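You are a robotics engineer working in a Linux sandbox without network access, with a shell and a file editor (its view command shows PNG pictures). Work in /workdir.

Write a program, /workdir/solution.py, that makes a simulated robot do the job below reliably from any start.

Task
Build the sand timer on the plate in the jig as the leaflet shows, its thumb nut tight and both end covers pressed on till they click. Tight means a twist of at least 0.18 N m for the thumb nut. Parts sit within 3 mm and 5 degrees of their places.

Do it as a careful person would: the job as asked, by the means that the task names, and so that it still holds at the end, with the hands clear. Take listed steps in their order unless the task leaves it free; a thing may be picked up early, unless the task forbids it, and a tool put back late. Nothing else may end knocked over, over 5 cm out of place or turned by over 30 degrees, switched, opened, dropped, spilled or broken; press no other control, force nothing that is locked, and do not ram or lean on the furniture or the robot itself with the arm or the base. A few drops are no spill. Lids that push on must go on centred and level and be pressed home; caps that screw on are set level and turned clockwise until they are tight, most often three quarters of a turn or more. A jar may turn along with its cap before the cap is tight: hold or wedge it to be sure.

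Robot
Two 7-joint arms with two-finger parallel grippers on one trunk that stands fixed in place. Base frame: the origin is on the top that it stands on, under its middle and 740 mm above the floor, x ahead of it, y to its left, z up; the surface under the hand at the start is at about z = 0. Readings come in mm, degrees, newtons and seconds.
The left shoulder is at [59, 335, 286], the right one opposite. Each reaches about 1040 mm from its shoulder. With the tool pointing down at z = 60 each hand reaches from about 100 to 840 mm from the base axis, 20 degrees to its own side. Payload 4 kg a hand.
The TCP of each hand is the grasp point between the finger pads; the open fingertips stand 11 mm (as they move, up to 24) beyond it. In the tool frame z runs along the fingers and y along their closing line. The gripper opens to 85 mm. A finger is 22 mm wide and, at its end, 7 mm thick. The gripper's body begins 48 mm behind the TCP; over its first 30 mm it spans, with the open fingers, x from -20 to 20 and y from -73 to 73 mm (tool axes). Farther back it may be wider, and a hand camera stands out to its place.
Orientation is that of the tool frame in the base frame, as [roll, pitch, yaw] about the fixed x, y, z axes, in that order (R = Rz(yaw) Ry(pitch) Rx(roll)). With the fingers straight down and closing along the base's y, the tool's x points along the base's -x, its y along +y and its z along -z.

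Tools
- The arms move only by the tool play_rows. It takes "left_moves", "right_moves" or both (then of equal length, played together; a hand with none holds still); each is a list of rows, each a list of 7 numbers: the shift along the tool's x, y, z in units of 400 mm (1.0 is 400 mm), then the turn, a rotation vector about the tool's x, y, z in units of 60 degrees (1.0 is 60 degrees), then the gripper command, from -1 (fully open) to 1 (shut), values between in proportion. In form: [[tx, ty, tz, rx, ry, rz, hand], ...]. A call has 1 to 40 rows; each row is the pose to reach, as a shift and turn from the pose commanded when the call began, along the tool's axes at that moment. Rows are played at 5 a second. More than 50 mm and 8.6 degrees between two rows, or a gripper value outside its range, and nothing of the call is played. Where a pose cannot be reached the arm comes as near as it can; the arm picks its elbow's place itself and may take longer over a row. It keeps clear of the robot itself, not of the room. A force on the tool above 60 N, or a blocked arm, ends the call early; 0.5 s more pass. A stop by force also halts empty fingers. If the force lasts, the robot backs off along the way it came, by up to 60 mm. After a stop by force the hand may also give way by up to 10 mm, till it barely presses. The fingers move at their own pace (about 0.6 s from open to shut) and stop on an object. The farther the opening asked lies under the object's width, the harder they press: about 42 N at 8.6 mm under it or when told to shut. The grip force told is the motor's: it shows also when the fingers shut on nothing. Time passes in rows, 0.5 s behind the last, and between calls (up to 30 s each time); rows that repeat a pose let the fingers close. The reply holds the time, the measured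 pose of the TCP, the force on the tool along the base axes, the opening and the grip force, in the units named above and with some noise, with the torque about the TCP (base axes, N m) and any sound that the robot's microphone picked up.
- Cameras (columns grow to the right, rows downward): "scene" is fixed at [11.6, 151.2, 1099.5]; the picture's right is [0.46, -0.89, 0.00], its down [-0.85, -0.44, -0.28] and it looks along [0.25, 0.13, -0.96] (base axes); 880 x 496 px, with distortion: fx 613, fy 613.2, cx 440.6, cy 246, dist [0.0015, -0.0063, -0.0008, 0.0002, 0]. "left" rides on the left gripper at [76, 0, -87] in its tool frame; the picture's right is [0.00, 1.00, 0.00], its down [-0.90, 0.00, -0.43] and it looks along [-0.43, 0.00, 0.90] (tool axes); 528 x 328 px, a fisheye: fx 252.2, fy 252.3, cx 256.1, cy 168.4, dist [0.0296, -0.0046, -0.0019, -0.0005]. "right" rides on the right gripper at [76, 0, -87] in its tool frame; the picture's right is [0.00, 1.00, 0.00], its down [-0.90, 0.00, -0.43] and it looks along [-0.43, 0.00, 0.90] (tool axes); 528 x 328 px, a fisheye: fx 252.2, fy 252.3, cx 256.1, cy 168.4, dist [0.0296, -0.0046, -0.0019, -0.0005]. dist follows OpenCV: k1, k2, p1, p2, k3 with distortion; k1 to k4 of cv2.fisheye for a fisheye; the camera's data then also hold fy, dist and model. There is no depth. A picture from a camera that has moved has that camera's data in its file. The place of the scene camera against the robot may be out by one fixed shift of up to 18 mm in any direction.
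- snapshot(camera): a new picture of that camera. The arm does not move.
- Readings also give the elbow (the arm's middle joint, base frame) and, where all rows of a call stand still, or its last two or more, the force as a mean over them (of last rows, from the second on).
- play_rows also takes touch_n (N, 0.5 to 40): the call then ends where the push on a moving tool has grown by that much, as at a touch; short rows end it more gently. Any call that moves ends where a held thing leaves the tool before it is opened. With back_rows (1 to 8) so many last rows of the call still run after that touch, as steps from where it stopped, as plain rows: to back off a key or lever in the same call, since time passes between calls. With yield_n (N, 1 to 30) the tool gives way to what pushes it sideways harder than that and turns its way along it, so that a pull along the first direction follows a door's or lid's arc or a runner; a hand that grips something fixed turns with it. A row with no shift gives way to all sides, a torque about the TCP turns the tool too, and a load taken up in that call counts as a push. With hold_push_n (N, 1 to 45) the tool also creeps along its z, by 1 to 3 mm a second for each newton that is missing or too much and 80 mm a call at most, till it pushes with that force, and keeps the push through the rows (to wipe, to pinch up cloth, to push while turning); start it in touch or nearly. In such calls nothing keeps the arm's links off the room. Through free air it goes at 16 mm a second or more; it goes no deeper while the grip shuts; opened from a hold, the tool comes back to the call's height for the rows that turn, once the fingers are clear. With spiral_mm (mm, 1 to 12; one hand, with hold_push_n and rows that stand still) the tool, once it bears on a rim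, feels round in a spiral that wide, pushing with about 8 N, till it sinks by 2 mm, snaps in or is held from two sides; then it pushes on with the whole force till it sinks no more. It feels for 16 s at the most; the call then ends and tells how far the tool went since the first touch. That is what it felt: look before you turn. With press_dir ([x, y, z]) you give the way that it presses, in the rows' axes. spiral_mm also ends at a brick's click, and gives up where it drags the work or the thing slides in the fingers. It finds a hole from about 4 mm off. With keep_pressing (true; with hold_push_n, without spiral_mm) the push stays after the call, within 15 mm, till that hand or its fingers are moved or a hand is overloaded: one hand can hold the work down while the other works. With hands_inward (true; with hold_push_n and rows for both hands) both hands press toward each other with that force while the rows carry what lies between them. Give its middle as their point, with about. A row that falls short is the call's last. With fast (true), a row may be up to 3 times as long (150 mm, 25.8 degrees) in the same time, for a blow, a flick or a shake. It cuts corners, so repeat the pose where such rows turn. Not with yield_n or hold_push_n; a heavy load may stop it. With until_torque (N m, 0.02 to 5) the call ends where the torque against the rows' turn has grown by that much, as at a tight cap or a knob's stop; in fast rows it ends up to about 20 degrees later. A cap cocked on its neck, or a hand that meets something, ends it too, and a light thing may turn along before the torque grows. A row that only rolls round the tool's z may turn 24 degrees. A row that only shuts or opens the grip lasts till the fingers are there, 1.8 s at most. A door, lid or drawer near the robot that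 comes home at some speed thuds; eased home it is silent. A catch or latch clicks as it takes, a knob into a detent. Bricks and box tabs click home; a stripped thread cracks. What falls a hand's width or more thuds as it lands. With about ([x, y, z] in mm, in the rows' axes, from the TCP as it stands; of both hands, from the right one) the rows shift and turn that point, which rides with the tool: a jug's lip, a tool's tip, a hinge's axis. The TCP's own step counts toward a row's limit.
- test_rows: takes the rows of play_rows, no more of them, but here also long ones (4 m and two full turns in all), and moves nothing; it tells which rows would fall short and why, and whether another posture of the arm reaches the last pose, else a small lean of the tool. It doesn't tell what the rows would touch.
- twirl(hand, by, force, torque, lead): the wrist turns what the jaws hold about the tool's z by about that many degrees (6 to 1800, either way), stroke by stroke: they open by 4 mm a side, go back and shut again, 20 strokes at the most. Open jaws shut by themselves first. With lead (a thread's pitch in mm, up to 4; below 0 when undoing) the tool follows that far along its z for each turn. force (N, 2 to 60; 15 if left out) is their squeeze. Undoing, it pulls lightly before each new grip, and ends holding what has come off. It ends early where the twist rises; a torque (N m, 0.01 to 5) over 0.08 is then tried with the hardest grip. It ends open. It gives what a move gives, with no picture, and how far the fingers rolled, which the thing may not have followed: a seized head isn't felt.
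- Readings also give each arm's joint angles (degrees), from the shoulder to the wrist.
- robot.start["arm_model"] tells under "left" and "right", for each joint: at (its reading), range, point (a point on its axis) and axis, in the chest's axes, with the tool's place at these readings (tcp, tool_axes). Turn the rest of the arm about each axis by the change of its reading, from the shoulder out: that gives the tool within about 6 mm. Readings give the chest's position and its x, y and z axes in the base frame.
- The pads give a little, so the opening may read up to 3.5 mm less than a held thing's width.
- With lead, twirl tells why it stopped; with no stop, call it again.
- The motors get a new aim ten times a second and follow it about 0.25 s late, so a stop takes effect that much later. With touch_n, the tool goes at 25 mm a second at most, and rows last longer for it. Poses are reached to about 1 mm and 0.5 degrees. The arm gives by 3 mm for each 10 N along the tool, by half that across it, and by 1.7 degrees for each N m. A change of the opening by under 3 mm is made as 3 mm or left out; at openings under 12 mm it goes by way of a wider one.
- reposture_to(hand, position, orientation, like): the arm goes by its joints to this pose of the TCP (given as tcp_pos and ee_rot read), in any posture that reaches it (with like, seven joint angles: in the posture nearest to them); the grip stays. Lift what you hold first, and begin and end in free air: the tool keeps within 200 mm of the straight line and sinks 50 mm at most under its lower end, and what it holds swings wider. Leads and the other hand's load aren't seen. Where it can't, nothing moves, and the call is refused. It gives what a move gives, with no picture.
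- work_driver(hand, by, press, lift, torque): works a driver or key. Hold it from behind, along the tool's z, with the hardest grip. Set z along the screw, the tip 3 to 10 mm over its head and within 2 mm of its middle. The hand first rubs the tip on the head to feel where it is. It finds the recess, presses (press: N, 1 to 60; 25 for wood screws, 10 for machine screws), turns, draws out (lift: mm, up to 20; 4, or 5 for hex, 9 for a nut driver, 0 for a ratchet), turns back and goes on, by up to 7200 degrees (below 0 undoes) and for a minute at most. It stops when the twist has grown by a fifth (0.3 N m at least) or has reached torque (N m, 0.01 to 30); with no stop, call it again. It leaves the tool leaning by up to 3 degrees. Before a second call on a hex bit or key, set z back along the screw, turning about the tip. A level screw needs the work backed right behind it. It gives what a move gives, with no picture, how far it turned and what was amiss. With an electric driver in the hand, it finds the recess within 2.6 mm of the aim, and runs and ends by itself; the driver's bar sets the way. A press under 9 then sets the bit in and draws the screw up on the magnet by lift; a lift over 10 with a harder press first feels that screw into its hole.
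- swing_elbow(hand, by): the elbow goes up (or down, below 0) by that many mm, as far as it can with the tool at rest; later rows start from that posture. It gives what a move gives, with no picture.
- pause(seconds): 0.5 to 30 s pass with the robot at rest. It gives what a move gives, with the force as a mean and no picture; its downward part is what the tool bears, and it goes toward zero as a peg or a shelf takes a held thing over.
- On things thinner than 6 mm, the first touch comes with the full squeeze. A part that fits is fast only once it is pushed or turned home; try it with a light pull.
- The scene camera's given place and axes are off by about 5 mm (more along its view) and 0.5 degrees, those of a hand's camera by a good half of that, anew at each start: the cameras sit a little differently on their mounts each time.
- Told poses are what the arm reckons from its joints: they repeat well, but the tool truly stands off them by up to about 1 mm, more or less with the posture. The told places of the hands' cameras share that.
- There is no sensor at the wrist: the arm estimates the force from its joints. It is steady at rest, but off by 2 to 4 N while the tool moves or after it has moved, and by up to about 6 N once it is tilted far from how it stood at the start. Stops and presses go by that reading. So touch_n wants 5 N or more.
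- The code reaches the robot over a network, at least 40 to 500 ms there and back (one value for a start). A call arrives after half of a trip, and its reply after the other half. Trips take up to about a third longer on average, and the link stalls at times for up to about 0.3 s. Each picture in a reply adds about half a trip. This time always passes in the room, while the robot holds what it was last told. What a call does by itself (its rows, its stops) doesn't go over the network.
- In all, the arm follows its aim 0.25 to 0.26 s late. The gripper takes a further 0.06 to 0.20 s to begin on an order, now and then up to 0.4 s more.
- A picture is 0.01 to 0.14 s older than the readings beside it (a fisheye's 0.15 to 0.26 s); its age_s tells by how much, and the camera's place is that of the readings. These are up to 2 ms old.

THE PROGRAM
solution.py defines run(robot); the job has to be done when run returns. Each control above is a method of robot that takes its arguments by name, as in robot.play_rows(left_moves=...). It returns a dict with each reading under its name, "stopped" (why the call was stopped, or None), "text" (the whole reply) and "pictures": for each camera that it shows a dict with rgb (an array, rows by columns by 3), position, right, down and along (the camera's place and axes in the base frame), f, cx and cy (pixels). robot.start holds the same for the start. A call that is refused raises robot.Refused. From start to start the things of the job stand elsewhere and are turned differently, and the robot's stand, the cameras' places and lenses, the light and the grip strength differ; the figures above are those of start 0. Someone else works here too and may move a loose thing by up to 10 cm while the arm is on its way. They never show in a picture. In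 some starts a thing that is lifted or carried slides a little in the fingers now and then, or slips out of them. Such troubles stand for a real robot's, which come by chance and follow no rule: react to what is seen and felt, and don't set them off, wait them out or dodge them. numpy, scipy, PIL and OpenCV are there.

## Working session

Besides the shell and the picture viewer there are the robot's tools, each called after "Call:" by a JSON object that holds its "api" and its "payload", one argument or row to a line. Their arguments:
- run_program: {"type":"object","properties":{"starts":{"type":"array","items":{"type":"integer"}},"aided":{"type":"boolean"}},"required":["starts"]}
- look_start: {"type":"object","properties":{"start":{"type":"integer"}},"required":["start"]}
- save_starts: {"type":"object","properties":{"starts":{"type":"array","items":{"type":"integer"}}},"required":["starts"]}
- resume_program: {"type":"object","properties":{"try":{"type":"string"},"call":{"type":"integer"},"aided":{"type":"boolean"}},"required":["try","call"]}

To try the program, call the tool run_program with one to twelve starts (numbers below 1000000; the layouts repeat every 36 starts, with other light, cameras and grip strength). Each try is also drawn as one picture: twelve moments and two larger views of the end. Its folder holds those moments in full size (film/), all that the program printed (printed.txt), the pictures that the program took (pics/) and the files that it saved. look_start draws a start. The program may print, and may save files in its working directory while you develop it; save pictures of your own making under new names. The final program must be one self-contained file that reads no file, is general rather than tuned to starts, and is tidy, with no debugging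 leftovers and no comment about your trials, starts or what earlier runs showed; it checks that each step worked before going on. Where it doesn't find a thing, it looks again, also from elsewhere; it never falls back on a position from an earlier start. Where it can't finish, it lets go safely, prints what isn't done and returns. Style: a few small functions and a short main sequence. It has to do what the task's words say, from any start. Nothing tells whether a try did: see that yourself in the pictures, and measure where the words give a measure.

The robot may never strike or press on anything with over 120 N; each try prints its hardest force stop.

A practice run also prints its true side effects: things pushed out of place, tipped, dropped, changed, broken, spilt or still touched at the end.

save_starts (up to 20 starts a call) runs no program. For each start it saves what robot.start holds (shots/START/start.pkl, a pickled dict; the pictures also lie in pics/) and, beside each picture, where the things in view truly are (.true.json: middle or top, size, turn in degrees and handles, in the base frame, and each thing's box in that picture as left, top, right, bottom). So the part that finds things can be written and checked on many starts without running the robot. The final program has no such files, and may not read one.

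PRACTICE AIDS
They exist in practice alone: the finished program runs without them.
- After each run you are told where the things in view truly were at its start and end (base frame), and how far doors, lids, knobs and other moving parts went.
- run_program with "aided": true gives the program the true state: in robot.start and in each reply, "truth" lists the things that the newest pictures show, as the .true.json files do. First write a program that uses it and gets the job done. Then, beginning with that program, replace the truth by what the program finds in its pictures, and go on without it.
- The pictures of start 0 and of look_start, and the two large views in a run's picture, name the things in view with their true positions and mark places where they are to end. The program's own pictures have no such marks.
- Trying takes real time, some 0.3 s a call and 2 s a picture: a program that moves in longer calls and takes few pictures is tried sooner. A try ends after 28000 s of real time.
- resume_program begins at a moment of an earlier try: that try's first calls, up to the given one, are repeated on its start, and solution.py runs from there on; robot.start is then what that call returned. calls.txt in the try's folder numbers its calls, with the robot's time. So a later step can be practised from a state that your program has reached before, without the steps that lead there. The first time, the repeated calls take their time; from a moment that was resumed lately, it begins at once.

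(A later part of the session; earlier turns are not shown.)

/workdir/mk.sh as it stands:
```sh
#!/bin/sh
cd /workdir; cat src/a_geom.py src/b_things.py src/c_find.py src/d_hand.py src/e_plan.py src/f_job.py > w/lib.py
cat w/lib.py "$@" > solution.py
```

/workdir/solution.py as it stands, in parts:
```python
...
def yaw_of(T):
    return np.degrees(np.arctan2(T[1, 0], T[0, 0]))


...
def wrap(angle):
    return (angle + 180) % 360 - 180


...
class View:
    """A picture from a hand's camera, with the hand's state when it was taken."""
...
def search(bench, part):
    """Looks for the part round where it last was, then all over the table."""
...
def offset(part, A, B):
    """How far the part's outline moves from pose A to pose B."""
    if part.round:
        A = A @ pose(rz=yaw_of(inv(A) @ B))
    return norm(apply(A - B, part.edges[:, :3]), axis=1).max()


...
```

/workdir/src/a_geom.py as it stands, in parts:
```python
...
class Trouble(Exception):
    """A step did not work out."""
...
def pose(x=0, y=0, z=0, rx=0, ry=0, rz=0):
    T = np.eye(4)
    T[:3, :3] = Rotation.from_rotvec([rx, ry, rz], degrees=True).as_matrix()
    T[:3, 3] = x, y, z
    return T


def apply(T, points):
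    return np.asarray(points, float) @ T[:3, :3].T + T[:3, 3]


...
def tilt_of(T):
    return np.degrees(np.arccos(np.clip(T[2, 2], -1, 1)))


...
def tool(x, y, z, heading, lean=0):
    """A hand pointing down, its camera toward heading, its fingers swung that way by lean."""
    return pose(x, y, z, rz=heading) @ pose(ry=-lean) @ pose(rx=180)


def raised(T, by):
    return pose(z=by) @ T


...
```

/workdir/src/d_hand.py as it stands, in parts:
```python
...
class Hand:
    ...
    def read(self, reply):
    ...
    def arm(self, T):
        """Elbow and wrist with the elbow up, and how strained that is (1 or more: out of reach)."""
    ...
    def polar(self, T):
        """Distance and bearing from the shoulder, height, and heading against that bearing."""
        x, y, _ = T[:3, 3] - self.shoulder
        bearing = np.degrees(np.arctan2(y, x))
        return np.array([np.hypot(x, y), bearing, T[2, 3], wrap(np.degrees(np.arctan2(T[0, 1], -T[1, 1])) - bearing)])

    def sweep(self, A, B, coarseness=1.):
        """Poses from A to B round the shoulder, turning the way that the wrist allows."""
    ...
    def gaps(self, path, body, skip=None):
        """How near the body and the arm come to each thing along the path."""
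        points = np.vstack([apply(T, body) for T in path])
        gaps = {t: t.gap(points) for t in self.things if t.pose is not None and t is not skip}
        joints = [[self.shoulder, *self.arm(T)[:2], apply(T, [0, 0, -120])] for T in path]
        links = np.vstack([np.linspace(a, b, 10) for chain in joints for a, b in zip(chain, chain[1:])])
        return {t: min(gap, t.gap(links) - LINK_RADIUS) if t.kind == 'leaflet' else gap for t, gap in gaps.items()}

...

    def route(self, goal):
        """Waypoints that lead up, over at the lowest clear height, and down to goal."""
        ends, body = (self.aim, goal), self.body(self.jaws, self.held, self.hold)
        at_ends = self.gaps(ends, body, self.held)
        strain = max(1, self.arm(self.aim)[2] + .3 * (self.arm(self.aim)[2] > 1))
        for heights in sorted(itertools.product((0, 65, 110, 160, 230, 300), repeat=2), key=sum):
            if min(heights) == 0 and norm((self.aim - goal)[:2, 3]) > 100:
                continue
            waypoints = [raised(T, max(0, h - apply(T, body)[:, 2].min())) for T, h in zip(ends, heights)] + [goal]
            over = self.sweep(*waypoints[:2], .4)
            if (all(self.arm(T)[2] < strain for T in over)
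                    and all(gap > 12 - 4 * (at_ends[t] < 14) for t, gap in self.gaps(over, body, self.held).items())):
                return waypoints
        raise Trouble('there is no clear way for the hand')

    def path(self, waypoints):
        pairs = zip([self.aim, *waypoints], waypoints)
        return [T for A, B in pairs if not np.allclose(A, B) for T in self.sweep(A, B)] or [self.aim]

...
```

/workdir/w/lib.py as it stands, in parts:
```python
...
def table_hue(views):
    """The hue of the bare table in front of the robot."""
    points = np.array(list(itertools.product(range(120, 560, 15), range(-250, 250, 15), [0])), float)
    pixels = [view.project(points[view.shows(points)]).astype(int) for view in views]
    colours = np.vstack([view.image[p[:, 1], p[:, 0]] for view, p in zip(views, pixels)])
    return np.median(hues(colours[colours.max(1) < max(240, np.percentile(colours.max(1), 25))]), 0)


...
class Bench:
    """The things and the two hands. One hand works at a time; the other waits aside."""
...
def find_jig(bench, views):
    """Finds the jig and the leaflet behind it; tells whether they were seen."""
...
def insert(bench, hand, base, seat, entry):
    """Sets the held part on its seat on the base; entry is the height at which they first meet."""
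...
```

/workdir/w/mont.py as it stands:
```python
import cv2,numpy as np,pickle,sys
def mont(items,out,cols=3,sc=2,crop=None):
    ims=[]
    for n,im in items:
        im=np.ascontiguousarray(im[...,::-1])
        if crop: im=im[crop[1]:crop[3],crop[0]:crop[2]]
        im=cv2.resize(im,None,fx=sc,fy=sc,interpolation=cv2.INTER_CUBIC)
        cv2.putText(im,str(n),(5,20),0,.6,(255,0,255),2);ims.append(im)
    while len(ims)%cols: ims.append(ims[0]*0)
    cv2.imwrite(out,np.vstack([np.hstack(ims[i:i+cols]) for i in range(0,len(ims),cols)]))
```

```bash
cd /workdir && cat w/mock.py w/data.py w/showrec.py; ls w
```

```text
"""Whole sequence with a perfect robot and true poses: tests planning and routes only."""
import data,lib,time,sys,traceback
from data import *
from multiprocessing import Pool
class Robot:
    class Refused(Exception): pass
    def __init__(s,n):
        s.start=pickle.load(open(f'shots/{n}/start.pkl','rb'));s.log=[];s.rows=0
def play(h,path,**o):
    h.robot.rows+=len(path);h.aim=h.pose=path[-1];h.twist=h.polar(h.pose)[3];h.elbow_height=9999
    h.opening=h.jaws+(SQUEEZE if h.held or getattr(h,'closing',0) else 0)
    if h.held: h.held.pose=h.pose@h.hold
    return {'stopped':None,'text':'heard: snap'}
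def grip(h,w):
    h.closing=w<h.jaws;h.jaws=w;play(h,[h.aim]);h.closing=0
Hand.play=play;Hand.grip=grip;Hand.look=lambda h:types.SimpleNamespace(hand=h);Hand.read0=Hand.read
Hand.read=lambda h,r:(h.read0(r) if 'left_tcp_pos' in r else r)
Hand.settle=lambda h,T:play(h,[T])
lib.fit=lambda v,t,g,*a,**k:(g,1.,np.eye(4));lib.table_hue=lambda v:0
Robot.twirl=lambda s,**k:{'stopped':'torque asked for'};Robot.play_rows=lambda s,**k:{}
pick0=lib.pick
def pick(h,p,g,w):
    h.robot.log.append(f'{p.kind[:2]}:{h.side[0]}'+(f'{180-tilt_of(g):.0f}' if tilt_of(g)<179 else '')+(f'@{g[0,3]:.0f}' if p.kind in('board','glass') else '')+(f'w34' if w==34 else '')+(f'(gap{clear(h,p,g,w):.0f})' if clear(h,p,g,w)<5 else ''));pick0(h,p,g,w)
lib.pick=pick
pd0=lib.put_down
def pd(b,h,g): h.robot.log.append('aside');p=h.held;pd0(b,h,g);p.pose=g
lib.put_down=pd
def one(n):
    tr=truth(n);R=Robot(n);t0=time.time()
    def fj(b,v): b.set_jig(tr['jig'][0]);b['leaflet'].pose=tr['leaflet'][0];return True
    def loc(parts,v,things,*a):
        for p in parts:
            if p.pose is None:
                p.pose=tr[p.kind].pop()
                if p.kind=='glass':
                    T=resting(p,p.pose,things);T[2,3]=p.pose[2,3];p.pose=T
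    lib.find_jig=fj;lib.locate=loc;lib.print=lambda *a:R.log.append('!!'+' '.join(a)[:70])
    try: lib.run(R)
    except Exception as e: R.log.append(traceback.format_exc()[-400:])
    return f'{n} {time.time()-t0:.0f}s {R.rows} '+' '.join(R.log[:14])
with Pool(2) as p:
    for o in p.imap(one,[int(a) for a in sys.argv[1:]] or range(36)): print(o)
import sys,pickle,json,glob,types;sys.path.insert(0,'w')
import numpy as np
from lib import *
from mont import mont
np.set_printoptions(precision=2,suppress=True,linewidth=170)
NAMES={'wall plate':'jig','spacer disc':'disc','scale board':'board','brass washer':'washer','thumb nut':'nut','sand glass':'glass','end cover':'cover','leaflet':'leaflet'}
def views(s):
    V,m=pickle.load(open(f'data/survey{s}.pkl','rb'))
    H={k:types.SimpleNamespace(mount=m[k]) for k in m};out=[]
    for tag,p,T,o,side in V:
        H[side].pose,H[side].opening=T,o;out.append(View(p,H[side]))
    for h in H.values(): h.table_hue=table_hue([v for v in out if v.hand is h])
    return out
def truth(s):
    out={}
    for f in glob.glob(f'shots/{s}/pics/*.true.json'):
        for t in json.load(open(f))['things']:
            if t['name'] not in NAMES: continue
            k=NAMES[t['name']];z=0 if k=='jig' else t['centre'][2] if k=='glass' else t['foot_top_z'][0]
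            T=pose(*t['centre'][:2],z,rz=t['yaw']);L=out.setdefault(k,[])
            if not any(norm(T[:3,3]-U[:3,3])<5 for U in L): L.append(T)
    return out
import sys,pickle;sys.path.insert(0,'w')
from mont import mont
R=pickle.load(open(sys.argv[1]+'/rec.pkl','rb'))
if len(sys.argv)<3:
    for i,r in enumerate(R): print(i,r[0],r[4],r[2][:3,3].round(1),r[3])
else:
    idx=[int(a) for a in sys.argv[2].split(',')]
    mont([(f'{i} {R[i][0]}',R[i][1]['rgb']) for i in idx],'w/a.png',cols=int(sys.argv[3]) if len(sys.argv)>3 else 2,sc=float(sys.argv[4]) if len(sys.argv)>4 else 1.5)
a.png
aided_main.py
b.png
base0.py
base1.py
cal0.pkl
cam.py
collect.py
collect2.py
data.py
fd2.py
fitdims.py
layouts.png
lib.py
list.py
mock.py
mont.py
plot.py
res1.py
res2.py
sheet.py
sheet0.png
sheet1.png
sheet2.png
showrec.py
stats.py
t.py
t2.py
t3.py
t_plan.py
```

```bash
cd /workdir && cat > w/mock_dbg.py <<'EOF'
import re,sys
src=open('w/mock.py').read()
head,tail=src.split('with Pool(2)')
exec(head)
route0=Hand.route
class Stop(BaseException): pass
def route(self,goal):
    try: return route0(self,goal)
    except Trouble:
        ends, body = (self.aim, goal), self.body(self.jaws, self.held, self.hold)
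        out=[f'{self.side} held={self.held and self.held.kind} from {self.polar(self.aim)} s={self.arm(self.aim)[2]:.2f} tilt {180-tilt_of(self.aim):.0f} to {self.polar(goal)} s={self.arm(goal)[2]:.2f} tilt {180-tilt_of(goal):.0f}',
             'ends '+str({t.kind:round(g) for t,g in self.gaps(ends,body,self.held).items() if g<20})]
        for heights in [(h,h) for h in (0, 65, 110, 160, 230, 300)]:
            wp = [raised(T, max(0, h - apply(T, body)[:, 2].min())) for T, h in zip(ends, heights)] + [goal]
            over = self.sweep(*wp[:2], .4)
            st=[self.arm(T)[2] for T in over]
            out.append(f'  {heights} strain {max(st):.2f}@{np.argmax(st)}/{len(st)} '+str({t.kind:round(g) for t,g in self.gaps(over,body,self.held).items() if g<13}))
        self.robot.log.append('\n'+'\n'.join(out))
        raise Stop
Hand.route=route
one0=one
def one(n):
    global LOG
    class R2(Robot):
        def __init__(s,n): Robot0.__init__(s,n); LOGS.append(s.log)
    globals()['Robot']=R2
    try: return one0(n)
    except Stop: return f'{n} '+' '.join(LOGS[-1])
    finally: globals()['Robot']=Robot0
Robot0=Robot;LOGS=[]
exec('with Pool(2)'+tail)
EOF
./mk.sh; OMP_NUM_THREADS=1 timeout 550 python3 w/mock_dbg.py 0 3 4 19 20 14 18 28 30 26 8 9 21 34 35
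```

```text
0 
right held=None from [379.93 -69.99 340.    -0.01] s=0.37 tilt 0 to [728.22  70.76 118.71  19.24] s=0.81 tilt 12
ends {}
  (0, 0) strain 0.81@101/102 {'leaflet': -21}
  (65, 65) strain 0.81@101/102 {'leaflet': -21}
  (110, 110) strain 0.82@101/102 {'leaflet': -17}
  (160, 160) strain 0.88@101/102 {'leaflet': -6}
  (230, 230) strain 0.98@101/102 {'leaflet': 11}
  (300, 300) strain 1.10@101/102 {}
3 di:l 
right held=None from [379.93 -69.99 340.    -0.01] s=0.37 tilt 0 to [810.41  24.67 106.08  11.33] s=0.87 tilt 24
ends {}
  (0, 0) strain 0.87@79/80 {'leaflet': -42}
  (65, 65) strain 0.87@79/80 {'leaflet': -42}
  (110, 110) strain 0.89@78/79 {'leaflet': -36}
  (160, 160) strain 0.93@78/79 {'leaflet': -19}
  (230, 230) strain 1.02@78/79 {'leaflet': -4}
  (300, 300) strain 1.14@78/79 {}
4 di:r bo:l12@0 wa:r nu:r 
left held=None from [379.93  69.99 340.     0.01] s=0.37 tilt 0 to [704.54 -60.74 107.8  100.74] s=0.96 tilt 0
ends {}
  (0, 0) strain 0.96@92/93 {'leaflet': -15}
  (65, 65) strain 0.96@92/93 {'leaflet': -15}
  (110, 110) strain 0.98@91/92 {'leaflet': -7}
  (160, 160) strain 1.04@91/92 {'leaflet': 8}
  (230, 230) strain 1.13@91/92 {}
  (300, 300) strain 1.26@91/92 {}
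19 di:r bo:l12@0 wa:r nu:r 
left held=None from [379.93  69.99 340.     0.01] s=0.37 tilt 0 to [654.89 -74.71 107.8   72.71] s=0.75 tilt 0
ends {}
  (0, 0) strain 0.75@94/95 {'leaflet': -34}
  (65, 65) strain 0.75@94/95 {'leaflet': -34}
  (110, 110) strain 0.78@93/94 {'leaflet': -28}
  (160, 160) strain 0.83@93/94 {'leaflet': -15}
  (230, 230) strain 0.94@93/94 {'leaflet': 3}
  (300, 300) strain 1.12@91/94 {}
20 di:r bo:r@0 wa:r nu:r 
left held=None from [379.93  69.99 340.     0.01] s=0.37 tilt 0 to [657.01 -73.97 107.8  -21.03] s=0.76 tilt 0
ends {}
  (0, 0) strain 0.76@93/94 {'leaflet': -46}
  (65, 65) strain 0.76@93/94 {'leaflet': -46}
  (110, 110) strain 0.78@93/94 {'leaflet': -39}
  (160, 160) strain 0.84@93/94 {'leaflet': -25}
  (230, 230) strain 0.95@93/94 {'leaflet': -6}
  (300, 300) strain 1.13@89/93 {}
14 di:l bo:r@-0 wa:l nu:l gl:l@-36 co:r36w34 aside 
left held=None from [379.93  69.99 340.     0.01] s=0.37 tilt 0 to [740.19 -24.41 105.74 -20.59] s=0.85 tilt 12
ends {}
  (0, 0) strain 0.85@71/72 {'leaflet': -22}
  (65, 65) strain 0.85@71/72 {'leaflet': -22}
  (110, 110) strain 0.87@71/72 {'leaflet': -19}
  (160, 160) strain 0.92@71/72 {'leaflet': -3}
  (230, 230) strain 1.02@70/71 {'leaflet': 10}
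  (300, 300) strain 1.14@70/71 {}
18 di:l bo:l12@0 wa:l nu:r gl:r@50 co:l 
right held=None from [379.93 -69.99 340.    -0.01] s=0.37 tilt 0 to [680.41  59.35 103.91  64.65] s=0.86 tilt 0
ends {}
  (0, 0) strain 0.86@87/88 {'leaflet': -26}
  (65, 65) strain 0.86@87/88 {'leaflet': -26}
  (110, 110) strain 0.88@87/88 {'leaflet': -21}
  (160, 160) strain 0.93@87/88 {'leaflet': -11}
  (230, 230) strain 1.03@87/88 {'leaflet': 2}
  (300, 300) strain 1.15@86/87 {}
28 di:r bo:r@-0 wa:r nu:r gl:l@36(gap4) 
left held=None from [440.84 -53.86 131.8  -36.14] s=0.28 tilt 0 to [718.42 -74.54  78.91  48.54] s=1.00 tilt 0
ends {}
  (0, 0) strain 1.00@21/22 {'board': 12}
  (65, 65) strain 1.00@21/22 {}
  (110, 110) strain 1.04@21/22 {}
  (160, 160) strain 1.09@21/22 {}
  (230, 230) strain 1.18@21/22 {}
  (300, 300) strain 1.30@21/22 {}
30 di:l bo:l@-0 wa:r nu:r gl:r@36 
left held=None from [379.93  69.99 340.     0.01] s=0.37 tilt 0 to [799.76 -12.43 141.58  16.43] s=0.86 tilt 24
ends {'leaflet': 19}
  (0, 0) strain 0.86@68/69 {'leaflet': -40}
  (65, 65) strain 0.86@68/69 {'leaflet': -40}
  (110, 110) strain 0.86@68/69 {'leaflet': -40}
  (160, 160) strain 0.90@68/69 {'leaflet': -32}
  (230, 230) strain 0.99@68/69 {'leaflet': -9}
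  (300, 300) strain 1.11@68/69 {}
26 di:r bo:l12@0 wa:r 
right held=None from [554.71  62.05 109.01  -2.05] s=0.33 tilt 0 to [717.53  70.21  81.91  20.79] s=1.00 tilt 0
ends {}
  (0, 0) strain 1.00@10/11 {'board': -6}
  (65, 65) strain 1.00@10/11 {'board': -2}
  (110, 110) strain 1.04@10/11 {}
  (160, 160) strain 1.09@10/11 {}
  (230, 230) strain 1.19@10/11 {}
  (300, 300) strain 1.31@10/11 {}
8 di:r bo:l12@0 wa:r nu:r gl:r@36(gap4) co:r co:r12 
right held=None from [ 731.85   64.94  142.44 -154.94] s=1.00 tilt 12 to [379.93 -69.99 340.    -0.01] s=0.37 tilt 0
ends {}
  (0, 0) strain 0.99@0/99 {'leaflet': -35}
  (65, 65) strain 0.99@0/99 {'leaflet': -35}
  (110, 110) strain 0.99@0/99 {'leaflet': -35}
  (160, 160) strain 0.99@0/99 {'leaflet': -25}
  (230, 230) strain 0.99@0/98 {'leaflet': -5}
  (300, 300) strain 1.11@0/98 {}
9 di:l bo:r36@33 aside bo:r24@30 wa:l nu:l gl:l@36 co:r(gap1) co:r 
right held=None from [651.48  28.41 161.11   1.59] s=0.79 tilt 0 to [379.93 -69.99 340.    -0.01] s=0.37 tilt 0
ends {}
  (0, 0) strain 0.78@0/65 {'leaflet': -30}
  (65, 65) strain 0.78@0/65 {'leaflet': -30}
  (110, 110) strain 0.78@0/65 {'leaflet': -30}
  (160, 160) strain 0.81@0/65 {'leaflet': -22}
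  (230, 230) strain 0.91@0/65 {'leaflet': -5}
  (300, 300) strain 1.11@0/64 {}
21 di:l bo:r@-0 gl:r@-36 aside wa:l nu:l gl:r@36 co:r48 co:l 
left held=None from [656.67 -23.32 161.11  -6.68] s=0.81 tilt 0 to [379.93  69.99 340.     0.01] s=0.37 tilt 0
ends {}
  (0, 0) strain 0.80@0/63 {'leaflet': -23}
  (65, 65) strain 0.80@0/63 {'leaflet': -23}
  (110, 110) strain 0.80@0/63 {'leaflet': -23}
  (160, 160) strain 0.83@0/62 {'leaflet': -21}
  (230, 230) strain 0.93@0/62 {'leaflet': -4}
  (300, 300) strain 1.13@1/62 {}
34 di:r bo:l12@0 wa:r nu:r gl:l@68 co:l co:r 
right held=None from [686.93  63.17 140.61  26.83] s=0.92 tilt 0 to [379.93 -69.99 340.    -0.01] s=0.37 tilt 0
ends {}
  (0, 0) strain 0.90@0/91 {'leaflet': 0}
  (65, 65) strain 0.90@0/91 {'leaflet': 0}
  (110, 110) strain 0.90@0/91 {'leaflet': 0}
  (160, 160) strain 0.95@0/91 {'leaflet': 11}
  (230, 230) strain 1.04@0/91 {}
  (300, 300) strain 1.17@0/91 {}
35 di:l bo:l@-0 wa:l nu:r gl:l@36 co:l24 co:l12w34 aside co:l 
left held=None from [656.67 -23.32 161.11  -6.68] s=0.81 tilt 0 to [379.93  69.99 340.     0.01] s=0.37 tilt 0
ends {}
  (0, 0) strain 0.80@0/63 {'leaflet': -27}
  (65, 65) strain 0.80@0/63 {'leaflet': -27}
  (110, 110) strain 0.80@0/63 {'leaflet': -27}
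  (160, 160) strain 0.83@0/62 {'leaflet': -21}
  (230, 230) strain 0.93@0/62 {'leaflet': -4}
  (300, 300) strain 1.13@1/62 {}
```

```bash
cd /workdir && python3 - <<'EOF'
import re
p='src/d_hand.py';s=open(p).read()
a=s.index('    def route(self, goal):');b=s.index('    def path(self, waypoints):')
s=s[:a]+'''    def drawn_in(self, T, radius):
        """An upright pose high up, on the way from the shoulder to T."""
        _, bearing, _, twist = self.polar(T)
        return pose(*self.shoulder[:2], rz=bearing) @ tool(radius, 0, 340, twist)

    def route(self, goal):
        """Waypoints that lead up, over at the lowest clear height (else drawn in), and down to goal."""
        ends, body = (self.aim, goal), self.body(self.jaws, self.held, self.hold)
        at_ends = self.gaps(ends, body, self.held)
        strain = max(1, self.arm(self.aim)[2] + .3 * (self.arm(self.aim)[2] > 1))

        def above(T, height):
            return raised(T, max(0, height - apply(T, body)[:, 2].min()))

        def free(A, B):
            path = self.sweep(A, B, .4)
            return (all(self.arm(T)[2] < strain for T in path)
                    and all(gap > min(12, at_ends[t] - 4) for t, gap in self.gaps(path, body, self.held).items()))
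        for heights in sorted(itertools.product((0, 65, 110, 160, 230, 300), repeat=2), key=sum):
            A, B = map(above, ends, heights)
            if (min(heights) > 0 or norm((self.aim - goal)[:2, 3]) < 100) and free(A, B):
                return [A, B, goal]
        for radius in 480, 380:
            inner = [self.drawn_in(T, radius) for T in ends]
            A, B = [next((above(T, h) for h in (110, 160, 65, 0) if free(U, above(T, h))), None)
                    for T, U in zip(ends, inner)]
            if A is not None and B is not None and free(*inner):
                return [A, *inner, B, goal]
        raise Trouble('there is no clear way for the hand')

'''+s[b:]
open(p,'w').write(s)
EOF
./mk.sh; OMP_NUM_THREADS=1 timeout 570 python3 w/mock_dbg.py 0 3 4 19 20 14 18 28 30 26 8 9 21 34 35
```

```text
0 8s 1026 di:r12 bo:l12@-0 wa:r nu:r gl:l@-36 co:l co:r
3 7s 1010 di:l bo:r24@-0 wa:l nu:l gl:r@36 co:l co:r
4 5s 865 di:r bo:l12@0 wa:r nu:r gl:l@36 co:l co:l
19 6s 924 di:r bo:l12@0 wa:r nu:r gl:l@50 co:l co:r
20 9s 927 di:r bo:r@0 wa:r nu:r gl:l@36 co:l(gap3) co:l(gap3)
14 10s 957 di:l bo:r@-0 wa:l nu:l gl:l@-36 co:r36w34 aside co:l12 co:l
18 7s 967 di:l bo:l12@0 wa:l nu:r gl:r@50 co:l co:r
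28 6s 768 di:r bo:r@-0 wa:r nu:r gl:l@36(gap4) co:l co:l24
30 10s 948 di:l bo:l@-0 wa:r nu:r gl:r@36 co:l24 co:r12
26 7s 948 di:r bo:l12@0 wa:r nu:r gl:l@36 co:l co:r24
8 8s 942 di:r bo:l12@0 wa:r nu:r gl:r@36(gap4) co:r co:r12
9 12s 977 di:l bo:r36@33 aside bo:r24@30 wa:l nu:l gl:l@36 co:r(gap1) co:r
21 10s 941 di:l bo:r@-0 gl:r@-36 aside wa:l nu:l gl:r@36 co:r48 co:l
34 4s 923 di:r bo:l12@0 wa:r nu:r gl:l@68 co:l co:r
35 8s 845 di:l bo:l@-0 wa:l nu:r gl:l@36 co:l24 co:l12w34 aside co:l
```

```bash
cd /workdir && cat > w/tail.py <<'EOF'


# ---- development logging (not part of the final program)
import pickle, time as _time, traceback
np.set_printoptions(precision=1, suppress=True, linewidth=200)
_REC, _STATE = [], {'tag': '', 'clock': 0, 'truth': {}, 'calls': 0}
_NAMES = {'wall plate': 'jig', 'spacer disc': 'disc', 'scale board': 'board', 'brass washer': 'washer',
          'thumb nut': 'nut', 'sand glass': 'glass', 'end cover': 'cover', 'leaflet': 'leaflet'}


def _log(*a):
    print(f"[{_STATE['calls']} {_STATE['clock']:.0f}s]", *a)


def _p(T):
    return 'None' if T is None else f'{T[:3, 3]} yaw {yaw_of(T):.1f} tilt {tilt_of(T):.1f}'


def _true(kind, T):
    best = None
    for t in _STATE['truth'] or []:
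        if _NAMES.get(t['name']) == ('jig' if kind == 'plate' else kind) and T is not None:
            c = np.array([*t['centre'][:2], t['centre'][2] if kind == 'glass' else t['foot_top_z'][0]])
            if best is None or norm(c - T[:3, 3]) < norm(best[0]):
                best = T[:3, 3] - c, wrap(2 * (yaw_of(T) - t['yaw'])) / 2
    return '' if best is None else f' ERR {best[0]} {best[1]:.1f}'


class _Robot:
    def __init__(self, robot):
        self._robot, self.start, self.Refused = robot, robot.start, robot.Refused

    def __getattr__(self, name):
        def call(**k):
            r = getattr(self._robot, name)(**k)
            _STATE['calls'] += 1
            _STATE['clock'] = r.get('clock', _STATE['clock'])
            if name == 'snapshot':
                _STATE['truth'] = r.get('truth')
            heard = re.search('heard.*', r['text'])
            opts = {a: b for a, b in k.items() if 'moves' not in a and a != 'press_dir'}
            if r.get('stopped') or heard or 'hold_push_n' in k or 'touch_n' in k or name in ('twirl', 'swing_elbow'):
                side = k.get('hand') or ('left' if 'left_moves' in k else 'right')
                _log('  ', name, side[0], opts, 'z', r[side + '_tcp_pos'][2], 'F', r[side + '_wrist_force'], 'w', r[side + '_gripper_width'],
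                     r.get('stopped') or '', heard.group(0) if heard else '')
            return r
        return call


_view0 = View.__init__


def _view(self, picture, hand):
    _view0(self, picture, hand)
    _REC.append((_STATE['tag'], picture, hand.pose, hand.opening, hand.side, hand.mount.copy(), _STATE['truth']))


View.__init__ = _view


def _wrap(name, after=None, before=None):
    f = globals()[name]

    def g(*a, **k):
        old, _STATE['tag'] = _STATE['tag'], name
        if before:
            before(*a, **k)
        try:
            r = f(*a, **k)
        finally:
            _STATE['tag'] = old
        if after:
            after(r, *a, **k)
        return r
    globals()[name] = g


_fit0 = fit


def fit(views, thing, guess, *a, **k):
    r = _fit0(views, thing, guess, *a, **k)
    if _STATE['tag'] not in ('locate', 'find_jig'):
        _log('  fit', _STATE['tag'], f'#{len(_REC) - 1}', thing.kind, _p(r[0]), f'share {r[1]:.2f} moved {offset(thing, guess, r[0]):.1f}', _true(thing.kind, r[0]))
    return r


_wrap('locate', lambda r, parts, *a: [_log('locate', p.kind, _p(p.pose)) for p in parts])
_wrap('find_jig')
_wrap('calibrate')
_wrap('search', before=lambda b, p: _log('SEARCH', p.kind))
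_wrap('inspect')
_wrap('pick', lambda r, h, p, g, w: _log('picked', p.kind, h.side, _p(g), 'opening', h.opening))
_wrap('regard_load')
_wrap('put_down', before=lambda b, h, g: _log('PUT DOWN', h.held.kind, _p(g)))
_wrap('insert', before=lambda b, h, base, seat, e: _log('insert', h.held.kind, 'goal tcp', (base.pose @ seat @ inv(h.hold))[:3, 3]))
_wrap('sits', lambda r, *a: _log('sits', r))
_wrap('tighten')
_wrap('press_covers')
_run0 = run


def run(robot):
    try:
        _run0(_Robot(robot))
    except Exception:
        print(traceback.format_exc())
    finally:
        pickle.dump(_REC, open('rec.pkl', 'wb'))
        _log('end; cpu', _time.process_time())
EOF
./mk.sh w/tail.py; python3 -c "import ast;ast.parse(open('solution.py').read())"
```

```text
(no output)
```

Call:
{"api": "run_program", "payload": {
  "starts": [0],
  "aided": true
}}

```text
start 0: the program ran to its end; ended at 268 s after 144 calls; force stops 0; side effects: wj timer washer is still touched; picture: runs/016_start0/film.png
truly, at the start (base frame, mm): spacer disc middle [235.0, 358.0, 16.0], turned -90.0 degrees; brass washer middle [235.0, 292.0, 15.0], turned -90.0 degrees; scale board middle [295.0, 568.0, 25.0], turned -124.0 degrees; sand glass middle [440.0, -49.0, 9.0], turned -162.0 degrees; thumb nut middle [165.0, 250.0, 6.0], turned 176.0 degrees; end cover middle [187.0, 172.0, 9.0], turned 116.0 degrees; end cover middle [451.0, -125.0, 9.0], turned 162.0 degrees; wall plate middle [370.0, 210.0, 34.0], turned -90.0 degrees; leaflet middle [611.0, 284.0, 133.0], turned -98.0 degrees
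truly, at the end (base frame, mm): brass washer middle [370.0, 208.0, 109.0], turned -44.0 degrees; scale board middle [371.0, 210.0, 64.0], turned 76.0 degrees; sand glass middle [440.0, -49.0, 9.0], turned -162.0 degrees; thumb nut middle [165.0, 250.0, 6.0], turned 176.0 degrees; end cover middle [187.0, 172.0, 9.0], turned 116.0 degrees; end cover middle [451.0, -125.0, 9.0], turned 162.0 degrees; wall plate middle [370.0, 210.0, 34.0], turned -90.0 degrees; leaflet middle [611.0, 284.0, 133.0], turned -98.0 degrees
; the commanded pose now lies on the row's line, as far along as the tool got 
[109 203s]   fit sits #22 board [369.3 209.8  30. ] yaw -90.0 tilt 0.2 share 0.83 moved 1.0  ERR [-0.7 -0.2 -2. ] 0.0
[109 203s] sits True
[119 223s]   fit inspect #24 washer [234.3 291.1  12. ] yaw -0.0 tilt 0.4 share 0.76 moved 1.7  ERR [-0.7 -0.9 -1. ] 90.0
[119 223s]   fit inspect #24 washer [233.9 290.9  11. ] yaw -0.0 tilt 0.0 share 0.77 moved 0.4  ERR [-1.1 -1.1 -2. ] 90.0
[122 228s]    play_rows r {'touch_n': 6} z 33.5 F [0.7, 0.9, -0.4] w 32.8  
[124 230s] picked washer right [-0.  0. 23.] yaw 15.0 tilt 180.0 opening 23.2
[124 230s] insert washer goal tcp [370.  209.4  64.4]
[130 238s]   fit regard_load #26 washer [372.2 208.8  64.6] yaw 45.1 tilt 0.8 share 0.63 moved 1.3  ERR [ 0.2 -1.2 -2.4] 89.1
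[130 238s]   fit insert #26 board [370.3 208.5  30.7] yaw -90.1 tilt 0.0 share 0.72 moved 1.3  ERR [ 0.3 -1.5 -1.3] -0.1
[135 243s]    play_rows r {'touch_n': 6} z 68.5 F [0.1, -0.6, 0.4] w 23.2 stopped in row 7 (right hand): the force on the tool changed by as much as was asked; the commanded pose now lies on the row's line, as far along as the tool got 
[136 260s]    play_rows r {'hold_push_n': 8, 'spiral_mm': 4} z 68.7 F [3.6, 8.7, 3.6] w 23.2  
[143 267s]   fit regard_load #28 washer [370.  205.8  65.1] yaw 45.3 tilt 0.5 share 0.61 moved 1.4  ERR [-0.  -1.2 -1.9] 89.3
[143 267s]   fit insert #28 board [370.1 209.6  30.8] yaw -90.3 tilt 0.0 share 0.32 moved 1.4  ERR [-0.9 -0.4 -8.2] 13.7
washer: the board is not where it was; trying again
Traceback (most recent call last):
  File "solution.py", line 990, in install
    insert(bench, hand, base, seat, entry)
    ~~~~~~^^^^^^^^^^^^^^^^^^^^^^^^^^^^^^^^
  File "solution.py", line 1146, in g
    r = f(*a, **k)
  File "solution.py", line 944, in insert
    raise Trouble(f'the {base.kind} is not where it was')
<run_path>.Trouble: the board is not where it was

During handling of the above exception, another exception occurred:

Traceback (most recent call last):
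  File "solution.py", line 1182, in run
    _run0(_Robot(robot))
    ~~~~~^^^^^^^^^^^^^^^
  File "solution.py", line 1071, in run
    steps[0][1](bench, *steps[0][2:])
    ~~~~~~~~~~~^^^^^^^^^^^^^^^^^^^^^^
  File "solution.py", line 997, in install
    back_off(bench)
    ~~~~~~~~^^^^^^^
  File "solution.py", line 970, in back_off
    put_down(bench, hand, places[0])
                          ~~~~~~^^^
IndexError: list index out of range

[144 268s] end; cpu 28.178013041
```

```bash
cd /workdir; cut -c1-230 runs/016_start0/printed.txt | head -60; sed -i 's/^    for i,r in enumerate(R): print.*/    for i,r in enumerate(R): print(i,r[0],r[4],r[2][:3,3].round(1),r[3])/' w/showrec.py; python3 w/showrec.py runs/016_start0 19,20,21,22,25,26,27,28 3 1
```

```text
[7 21s]    swing_elbow l {'hand': 'left', 'by': 24.018589681228946} z 379.8 F [-0.2, -0.9, 2.5] w 85.2  
[21 45s]    swing_elbow r {'hand': 'right', 'by': 33.018589681228946} z 380.2 F [1.1, -0.2, -1.2] w 85.2  
[32 58s]   fit calibrate #7 jig [368.5 211.5  -1. ] yaw -90.0 tilt 0.0 share 0.75 moved 4.8 
[32 58s]   fit calibrate #7 jig [368.3 211.8  -1. ] yaw -90.0 tilt 0.0 share 0.75 moved 0.4 
[42 86s]    swing_elbow l {'hand': 'left', 'by': 19.54241697809391} z 144.2 F [-0.9, -1.3, 0.6] w 85.2  
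[44 87s]   fit calibrate #10 jig [369.5 209.9  -1.6] yaw -90.0 tilt 0.0 share 0.79 moved 2.4  ERR [ -0.5  -0.1 -13.6] -0.0
[44 87s]   fit calibrate #10 jig [369.5 209.9  -1.9] yaw -90.0 tilt 0.0 share 0.81 moved 0.4  ERR [ -0.5  -0.1 -13.9] -0.0
[44 87s] locate disc [234.5 358.2  11.2] yaw -0.0 tilt 0.0
[44 87s] locate washer [234.7 292.5  11.2] yaw 0.0 tilt 0.0
[44 87s] locate nut [165.2 250.4   0. ] yaw 0.0 tilt 0.0
[44 87s] locate cover [ 449.6 -124.4   -0.2] yaw 162.1 tilt 0.0
[44 87s] locate board [294.6 567.8  -0.9] yaw 56.3 tilt 0.1
[44 87s] locate glass [439.1 -47.6   9.2] yaw -162.8 tilt 0.0
[44 87s] locate cover [186.4 171.9   0.3] yaw 115.9 tilt 0.0
[53 128s]   fit inspect #12 disc [236.3 357.5  12.2] yaw -0.0 tilt 0.3 share 0.81 moved 2.2  ERR [ 1.3 -0.5 -0.8] 90.0
[53 128s]   fit inspect #12 disc [236.  357.1  11. ] yaw -0.0 tilt 0.0 share 0.75 moved 0.5  ERR [ 1.  -0.9 -2. ] 90.0
[55 131s]    play_rows r {'touch_n': 6} z 36.6 F [0.7, -0.6, -0.3] w 49.2  
[57 133s] picked disc right [-0.  -0.5 25.7] yaw 90.0 tilt 168.0 opening 40.0
[57 133s] insert disc goal tcp [369.3 209.8  50. ]
[63 140s]   fit regard_load #14 disc [370.4 208.4  65.8] yaw -60.1 tilt 0.6 share 0.66 moved 1.6  ERR [-0.6 -1.6 -2.2] 89.9
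[63 140s]   fit insert #14 plate [370.  208.4  -2. ] yaw -89.8 tilt 0.0 share 0.69 moved 1.8  ERR [  0.   -1.6 -14. ] 0.2
[68 146s]    play_rows r {'touch_n': 6} z 80.2 F [0.3, -0.4, 1.1] w 40.0 stopped in row 4 (right hand): the force on the tool changed by as much as was asked; the commanded pose now lies on the row's line, as far along as the tool
[69 150s]    play_rows r {'hold_push_n': 8, 'spiral_mm': 4} z 50.7 F [-0.2, 0.6, 1.1] w 40.0 stopped in row 6 (right hand): it sank and bears again, or is held from two sides; the commanded pose is now the measured one 
[77 157s]   fit sits #16 disc [370.6 208.3  24.8] yaw -59.8 tilt 0.4 share 0.80 moved 1.2  ERR [-0.4 -0.7 -1.2] 89.2
[77 157s] sits True
[85 173s]   fit inspect #18 board [295. 568.  -2.] yaw 56.3 tilt 0.2 share 0.85 moved 1.6  ERR [-0. -0. -2.] 0.3
[85 173s]   fit inspect #18 board [296.1 569.   -0. ] yaw 56.2 tilt 0.0 share 0.66 moved 1.7  ERR [ 1.1  1.  -0. ] 0.2
[87 176s]    play_rows l {'touch_n': 6} z 25.4 F [-1.1, 0.1, 3.0] w 61.2  
[89 178s] picked board left [ 0.   0.  25.2] yaw 0.0 tilt 168.0 opening 52.0
[89 178s] insert board goal tcp [370.  207.6  55.5]
[96 188s]   fit regard_load #20 board [369.  209.8  64.1] yaw -89.8 tilt 0.4 share 0.90 moved 2.4  ERR [-1.  -0.2 -1.9] 0.2
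[96 188s]   fit insert #20 plate [369.9 209.3  -1.9] yaw -90.0 tilt 0.0 share 0.84 moved 1.1  ERR [ -0.1  -0.7 -13.9] 0.0
[101 195s]    play_rows l {'touch_n': 6} z 57.6 F [-2.1, -0.4, 1.8] w 52.0 stopped in row 11 (left hand): the force on the tool changed by as much as was asked; the commanded pose now lies on the row's line, as far along as the to
[109 203s]   fit sits #22 board [369.3 209.8  30. ] yaw -90.0 tilt 0.2 share 0.83 moved 1.0  ERR [-0.7 -0.2 -2. ] 0.0
[109 203s] sits True
[119 223s]   fit inspect #24 washer [234.3 291.1  12. ] yaw -0.0 tilt 0.4 share 0.76 moved 1.7  ERR [-0.7 -0.9 -1. ] 90.0
[119 223s]   fit inspect #24 washer [233.9 290.9  11. ] yaw -0.0 tilt 0.0 share 0.77 moved 0.4  ERR [-1.1 -1.1 -2. ] 90.0
[122 228s]    play_rows r {'touch_n': 6} z 33.5 F [0.7, 0.9, -0.4] w 32.8  
[124 230s] picked washer right [-0.  0. 23.] yaw 15.0 tilt 180.0 opening 23.2
[124 230s] insert washer goal tcp [370.  209.4  64.4]
[130 238s]   fit regard_load #26 washer [372.2 208.8  64.6] yaw 45.1 tilt 0.8 share 0.63 moved 1.3  ERR [ 0.2 -1.2 -2.4] 89.1
[130 238s]   fit insert #26 board [370.3 208.5  30.7] yaw -90.1 tilt 0.0 share 0.72 moved 1.3  ERR [ 0.3 -1.5 -1.3] -0.1
[135 243s]    play_rows r {'touch_n': 6} z 68.5 F [0.1, -0.6, 0.4] w 23.2 stopped in row 7 (right hand): the force on the tool changed by as much as was asked; the commanded pose now lies on the row's line, as far along as the too
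[136 260s]    play_rows r {'hold_push_n': 8, 'spiral_mm': 4} z 68.7 F [3.6, 8.7, 3.6] w 23.2  
[143 267s]   fit regard_load #28 washer [370.  205.8  65.1] yaw 45.3 tilt 0.5 share 0.61 moved 1.4  ERR [-0.  -1.2 -1.9] 89.3
[143 267s]   fit insert #28 board [370.1 209.6  30.8] yaw -90.3 tilt 0.0 share 0.32 moved 1.4  ERR [-0.9 -0.4 -8.2] 13.7
washer: the board is not where it was; trying again
Traceback (most recent call last):
  File "solution.py", line 990, in install
    insert(bench, hand, base, seat, entry)
    ~~~~~~^^^^^^^^^^^^^^^^^^^^^^^^^^^^^^^^
  File "solution.py", line 1146, in g
    r = f(*a, **k)
  File "solution.py", line 944, in insert
    raise Trouble(f'the {base.kind} is not where it was')
<run_path>.Trouble: the board is not where it was

During handling of the above exception, another exception occurred:

Traceback (most recent call last):
```

View /workdir/w/a.png

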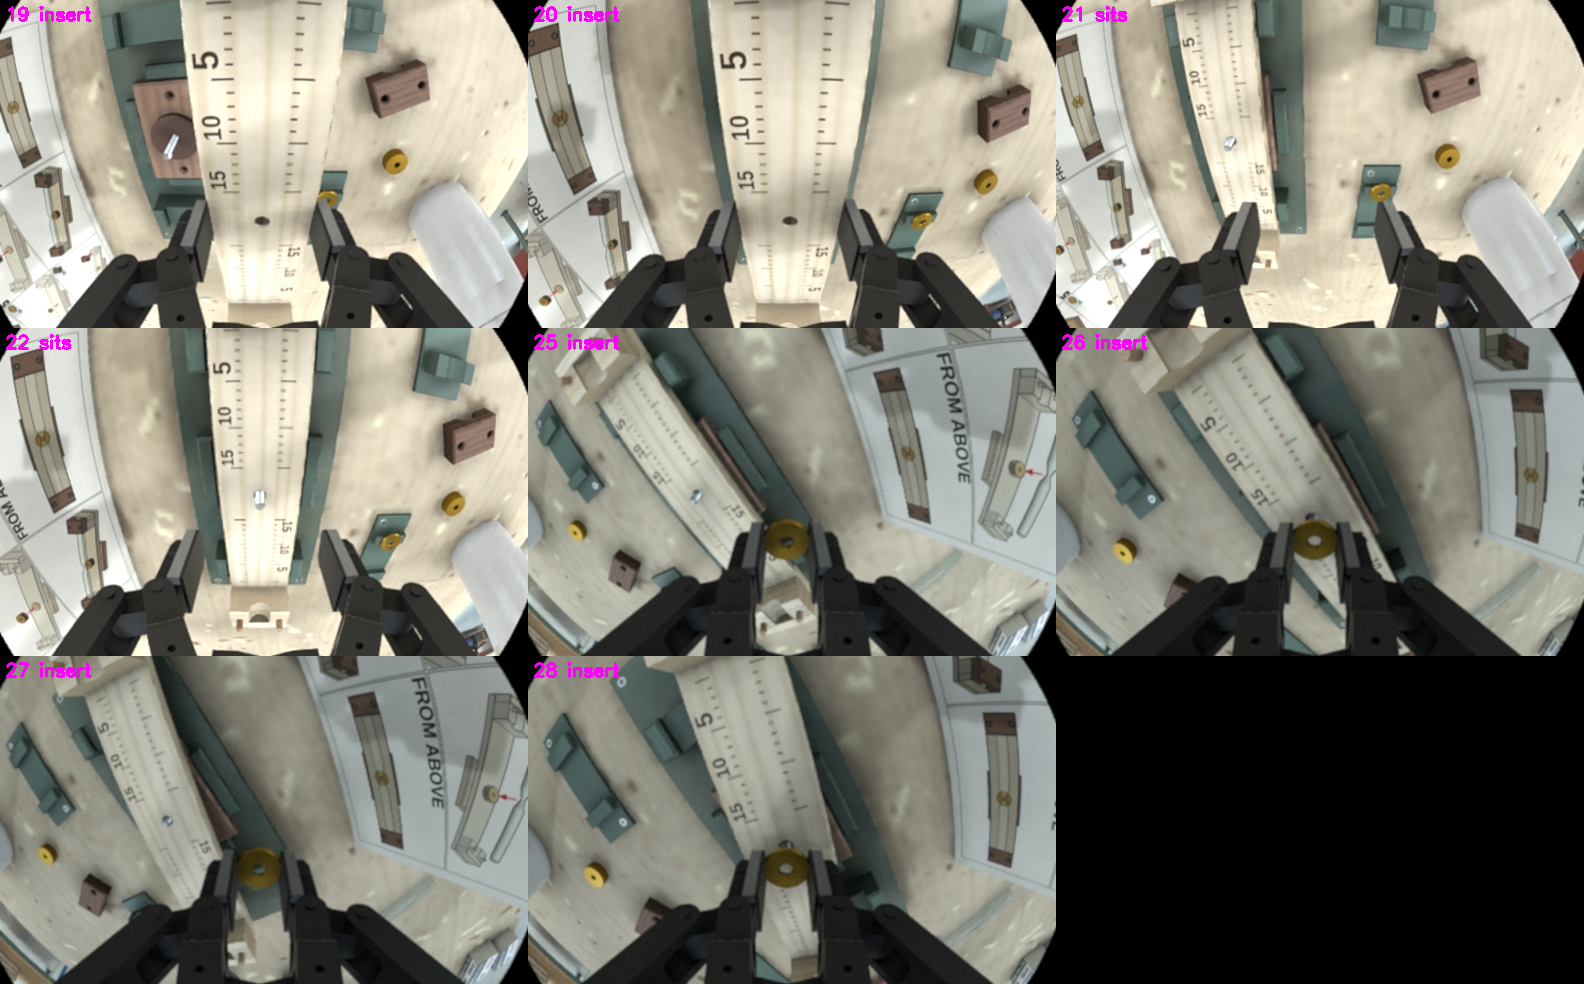

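```bash
cd /workdir && python3 w/showrec.py runs/016_start0 | head -12; ls -ld --time-style=full-iso runs/* | awk '{print $7,$9}' | awk '{printf "%s %s; ", substr($1,1,8), $2}' | cut -c1-3000
```

```text
0  left [230.  480.1 379.9] 85.2
1  left [459.6 331.2 379.9] 85.2
2  left [689.5 130.8 380.1] 85.2
3  left [250.3 129.7 380.2] 85.2
4  right [ 230.8 -480.   380.3] 85.2
5  right [ 460.9 -329.6  380.4] 85.2
6  right [ 690.7 -129.8  380.4] 85.2
7  right [ 251.1 -129.9  379.8] 85.2
8 calibrate left [404.6 197.9 144.3] 85.2
9 calibrate left [404.4 198.4 144.1] 85.2
10 calibrate left [404.2 198.1 144.1] 85.2
11 inspect right [299.6 357.3 117. ] 49.2
09:48:49 runs/002_start1; 09:54:39 runs/004_start0; 09:58:03 runs/005_start0; 10:03:18 runs/006_start0; 10:11:12 runs/007_start0; 10:21:02 runs/008_start0; 10:26:57 runs/009_start0; 10:44:52 runs/010_start0; 11:00:53 runs/011_start0; 11:10:40 runs/012_start0; 11:17:31 runs/013_start0; 11:16:59 runs/013_start1; 11:16:30 runs/013_start10; 11:17:18 runs/013_start11; 11:17:14 runs/013_start2; 11:16:32 runs/013_start3; 11:16:49 runs/013_start4; 11:17:13 runs/013_start5; 11:16:40 runs/013_start6; 11:16:29 runs/013_start7; 11:17:29 runs/013_start8; 11:17:29 runs/013_start9; 11:20:29 runs/014_start12; 11:20:58 runs/014_start13; 11:19:49 runs/014_start14; 11:20:43 runs/014_start15; 11:20:14 runs/014_start16; 11:20:10 runs/014_start17; 11:19:48 runs/014_start18; 11:20:25 runs/014_start19; 11:19:52 runs/014_start20; 11:20:52 runs/014_start21; 11:19:54 runs/014_start22; 11:20:50 runs/014_start23; 11:23:57 runs/015_start24; 11:24:00 runs/015_start25; 11:23:39 runs/015_start26; 11:23:31 runs/015_start27; 11:23:51 runs/015_start28; 11:23:11 runs/015_start29; 11:23:11 runs/015_start30; 11:23:12 runs/015_start31; 11:23:08 runs/015_start32; 11:24:08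 runs/015_start33; 11:23:39 runs/015_start34; 11:24:00 runs/015_start35; 12:08:17 runs/016_start0; 
```

```bash
cd /workdir && cat > w/replay.py <<'EOF'
import sys,pickle,types;sys.path.insert(0,'w')
import numpy as np, lib
from lib import *
np.set_printoptions(precision=2,suppress=True,linewidth=170)
def load(run):
    R=pickle.load(open(run+'/rec.pkl','rb'));H={};V=[]
    for tag,p,T,o,side,mount,truth in R:
        h=H.setdefault(side,types.SimpleNamespace(mount=mount,held=None,side=side))
        h.pose,h.opening=T,o;v=View(p,h);v.tag,v.truth,v.mount=tag,truth,mount;V.append(v)
    for h in H.values(): h.table_hue=table_hue([v for v in V[:8] if v.hand is h])
    return V,H
EOF
cat > w/t4.py <<'EOF'
from replay import *
V,H=load('runs/016_start0')
class R: start=pickle.load(open('shots/0/start.pkl','rb'))
b=Bench(R);print(find_jig(b,V[:8]));print(b['jig'].pose[:3,3],b['leaflet'].pose[:3,3],yaw_of(b['leaflet'].pose))
h=b.hands[1];T=tool(370,210,150,60)
print(h.arm(T)[2],{t.kind:g for t,g in h.gaps([T],h.body(85)).items()})
EOF
OMP_NUM_THREADS=1 python3 w/t4.py
```

```text
True
[369.47 207.17  -1.01] [610.49 281.67  -0.06] -97.25477237860187
0.6582671455897577 {'jig': 70.0, 'plate': 70.0, 'racks': 70.0, 'leaflet': 20.0, 'robot': 70.0}
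```

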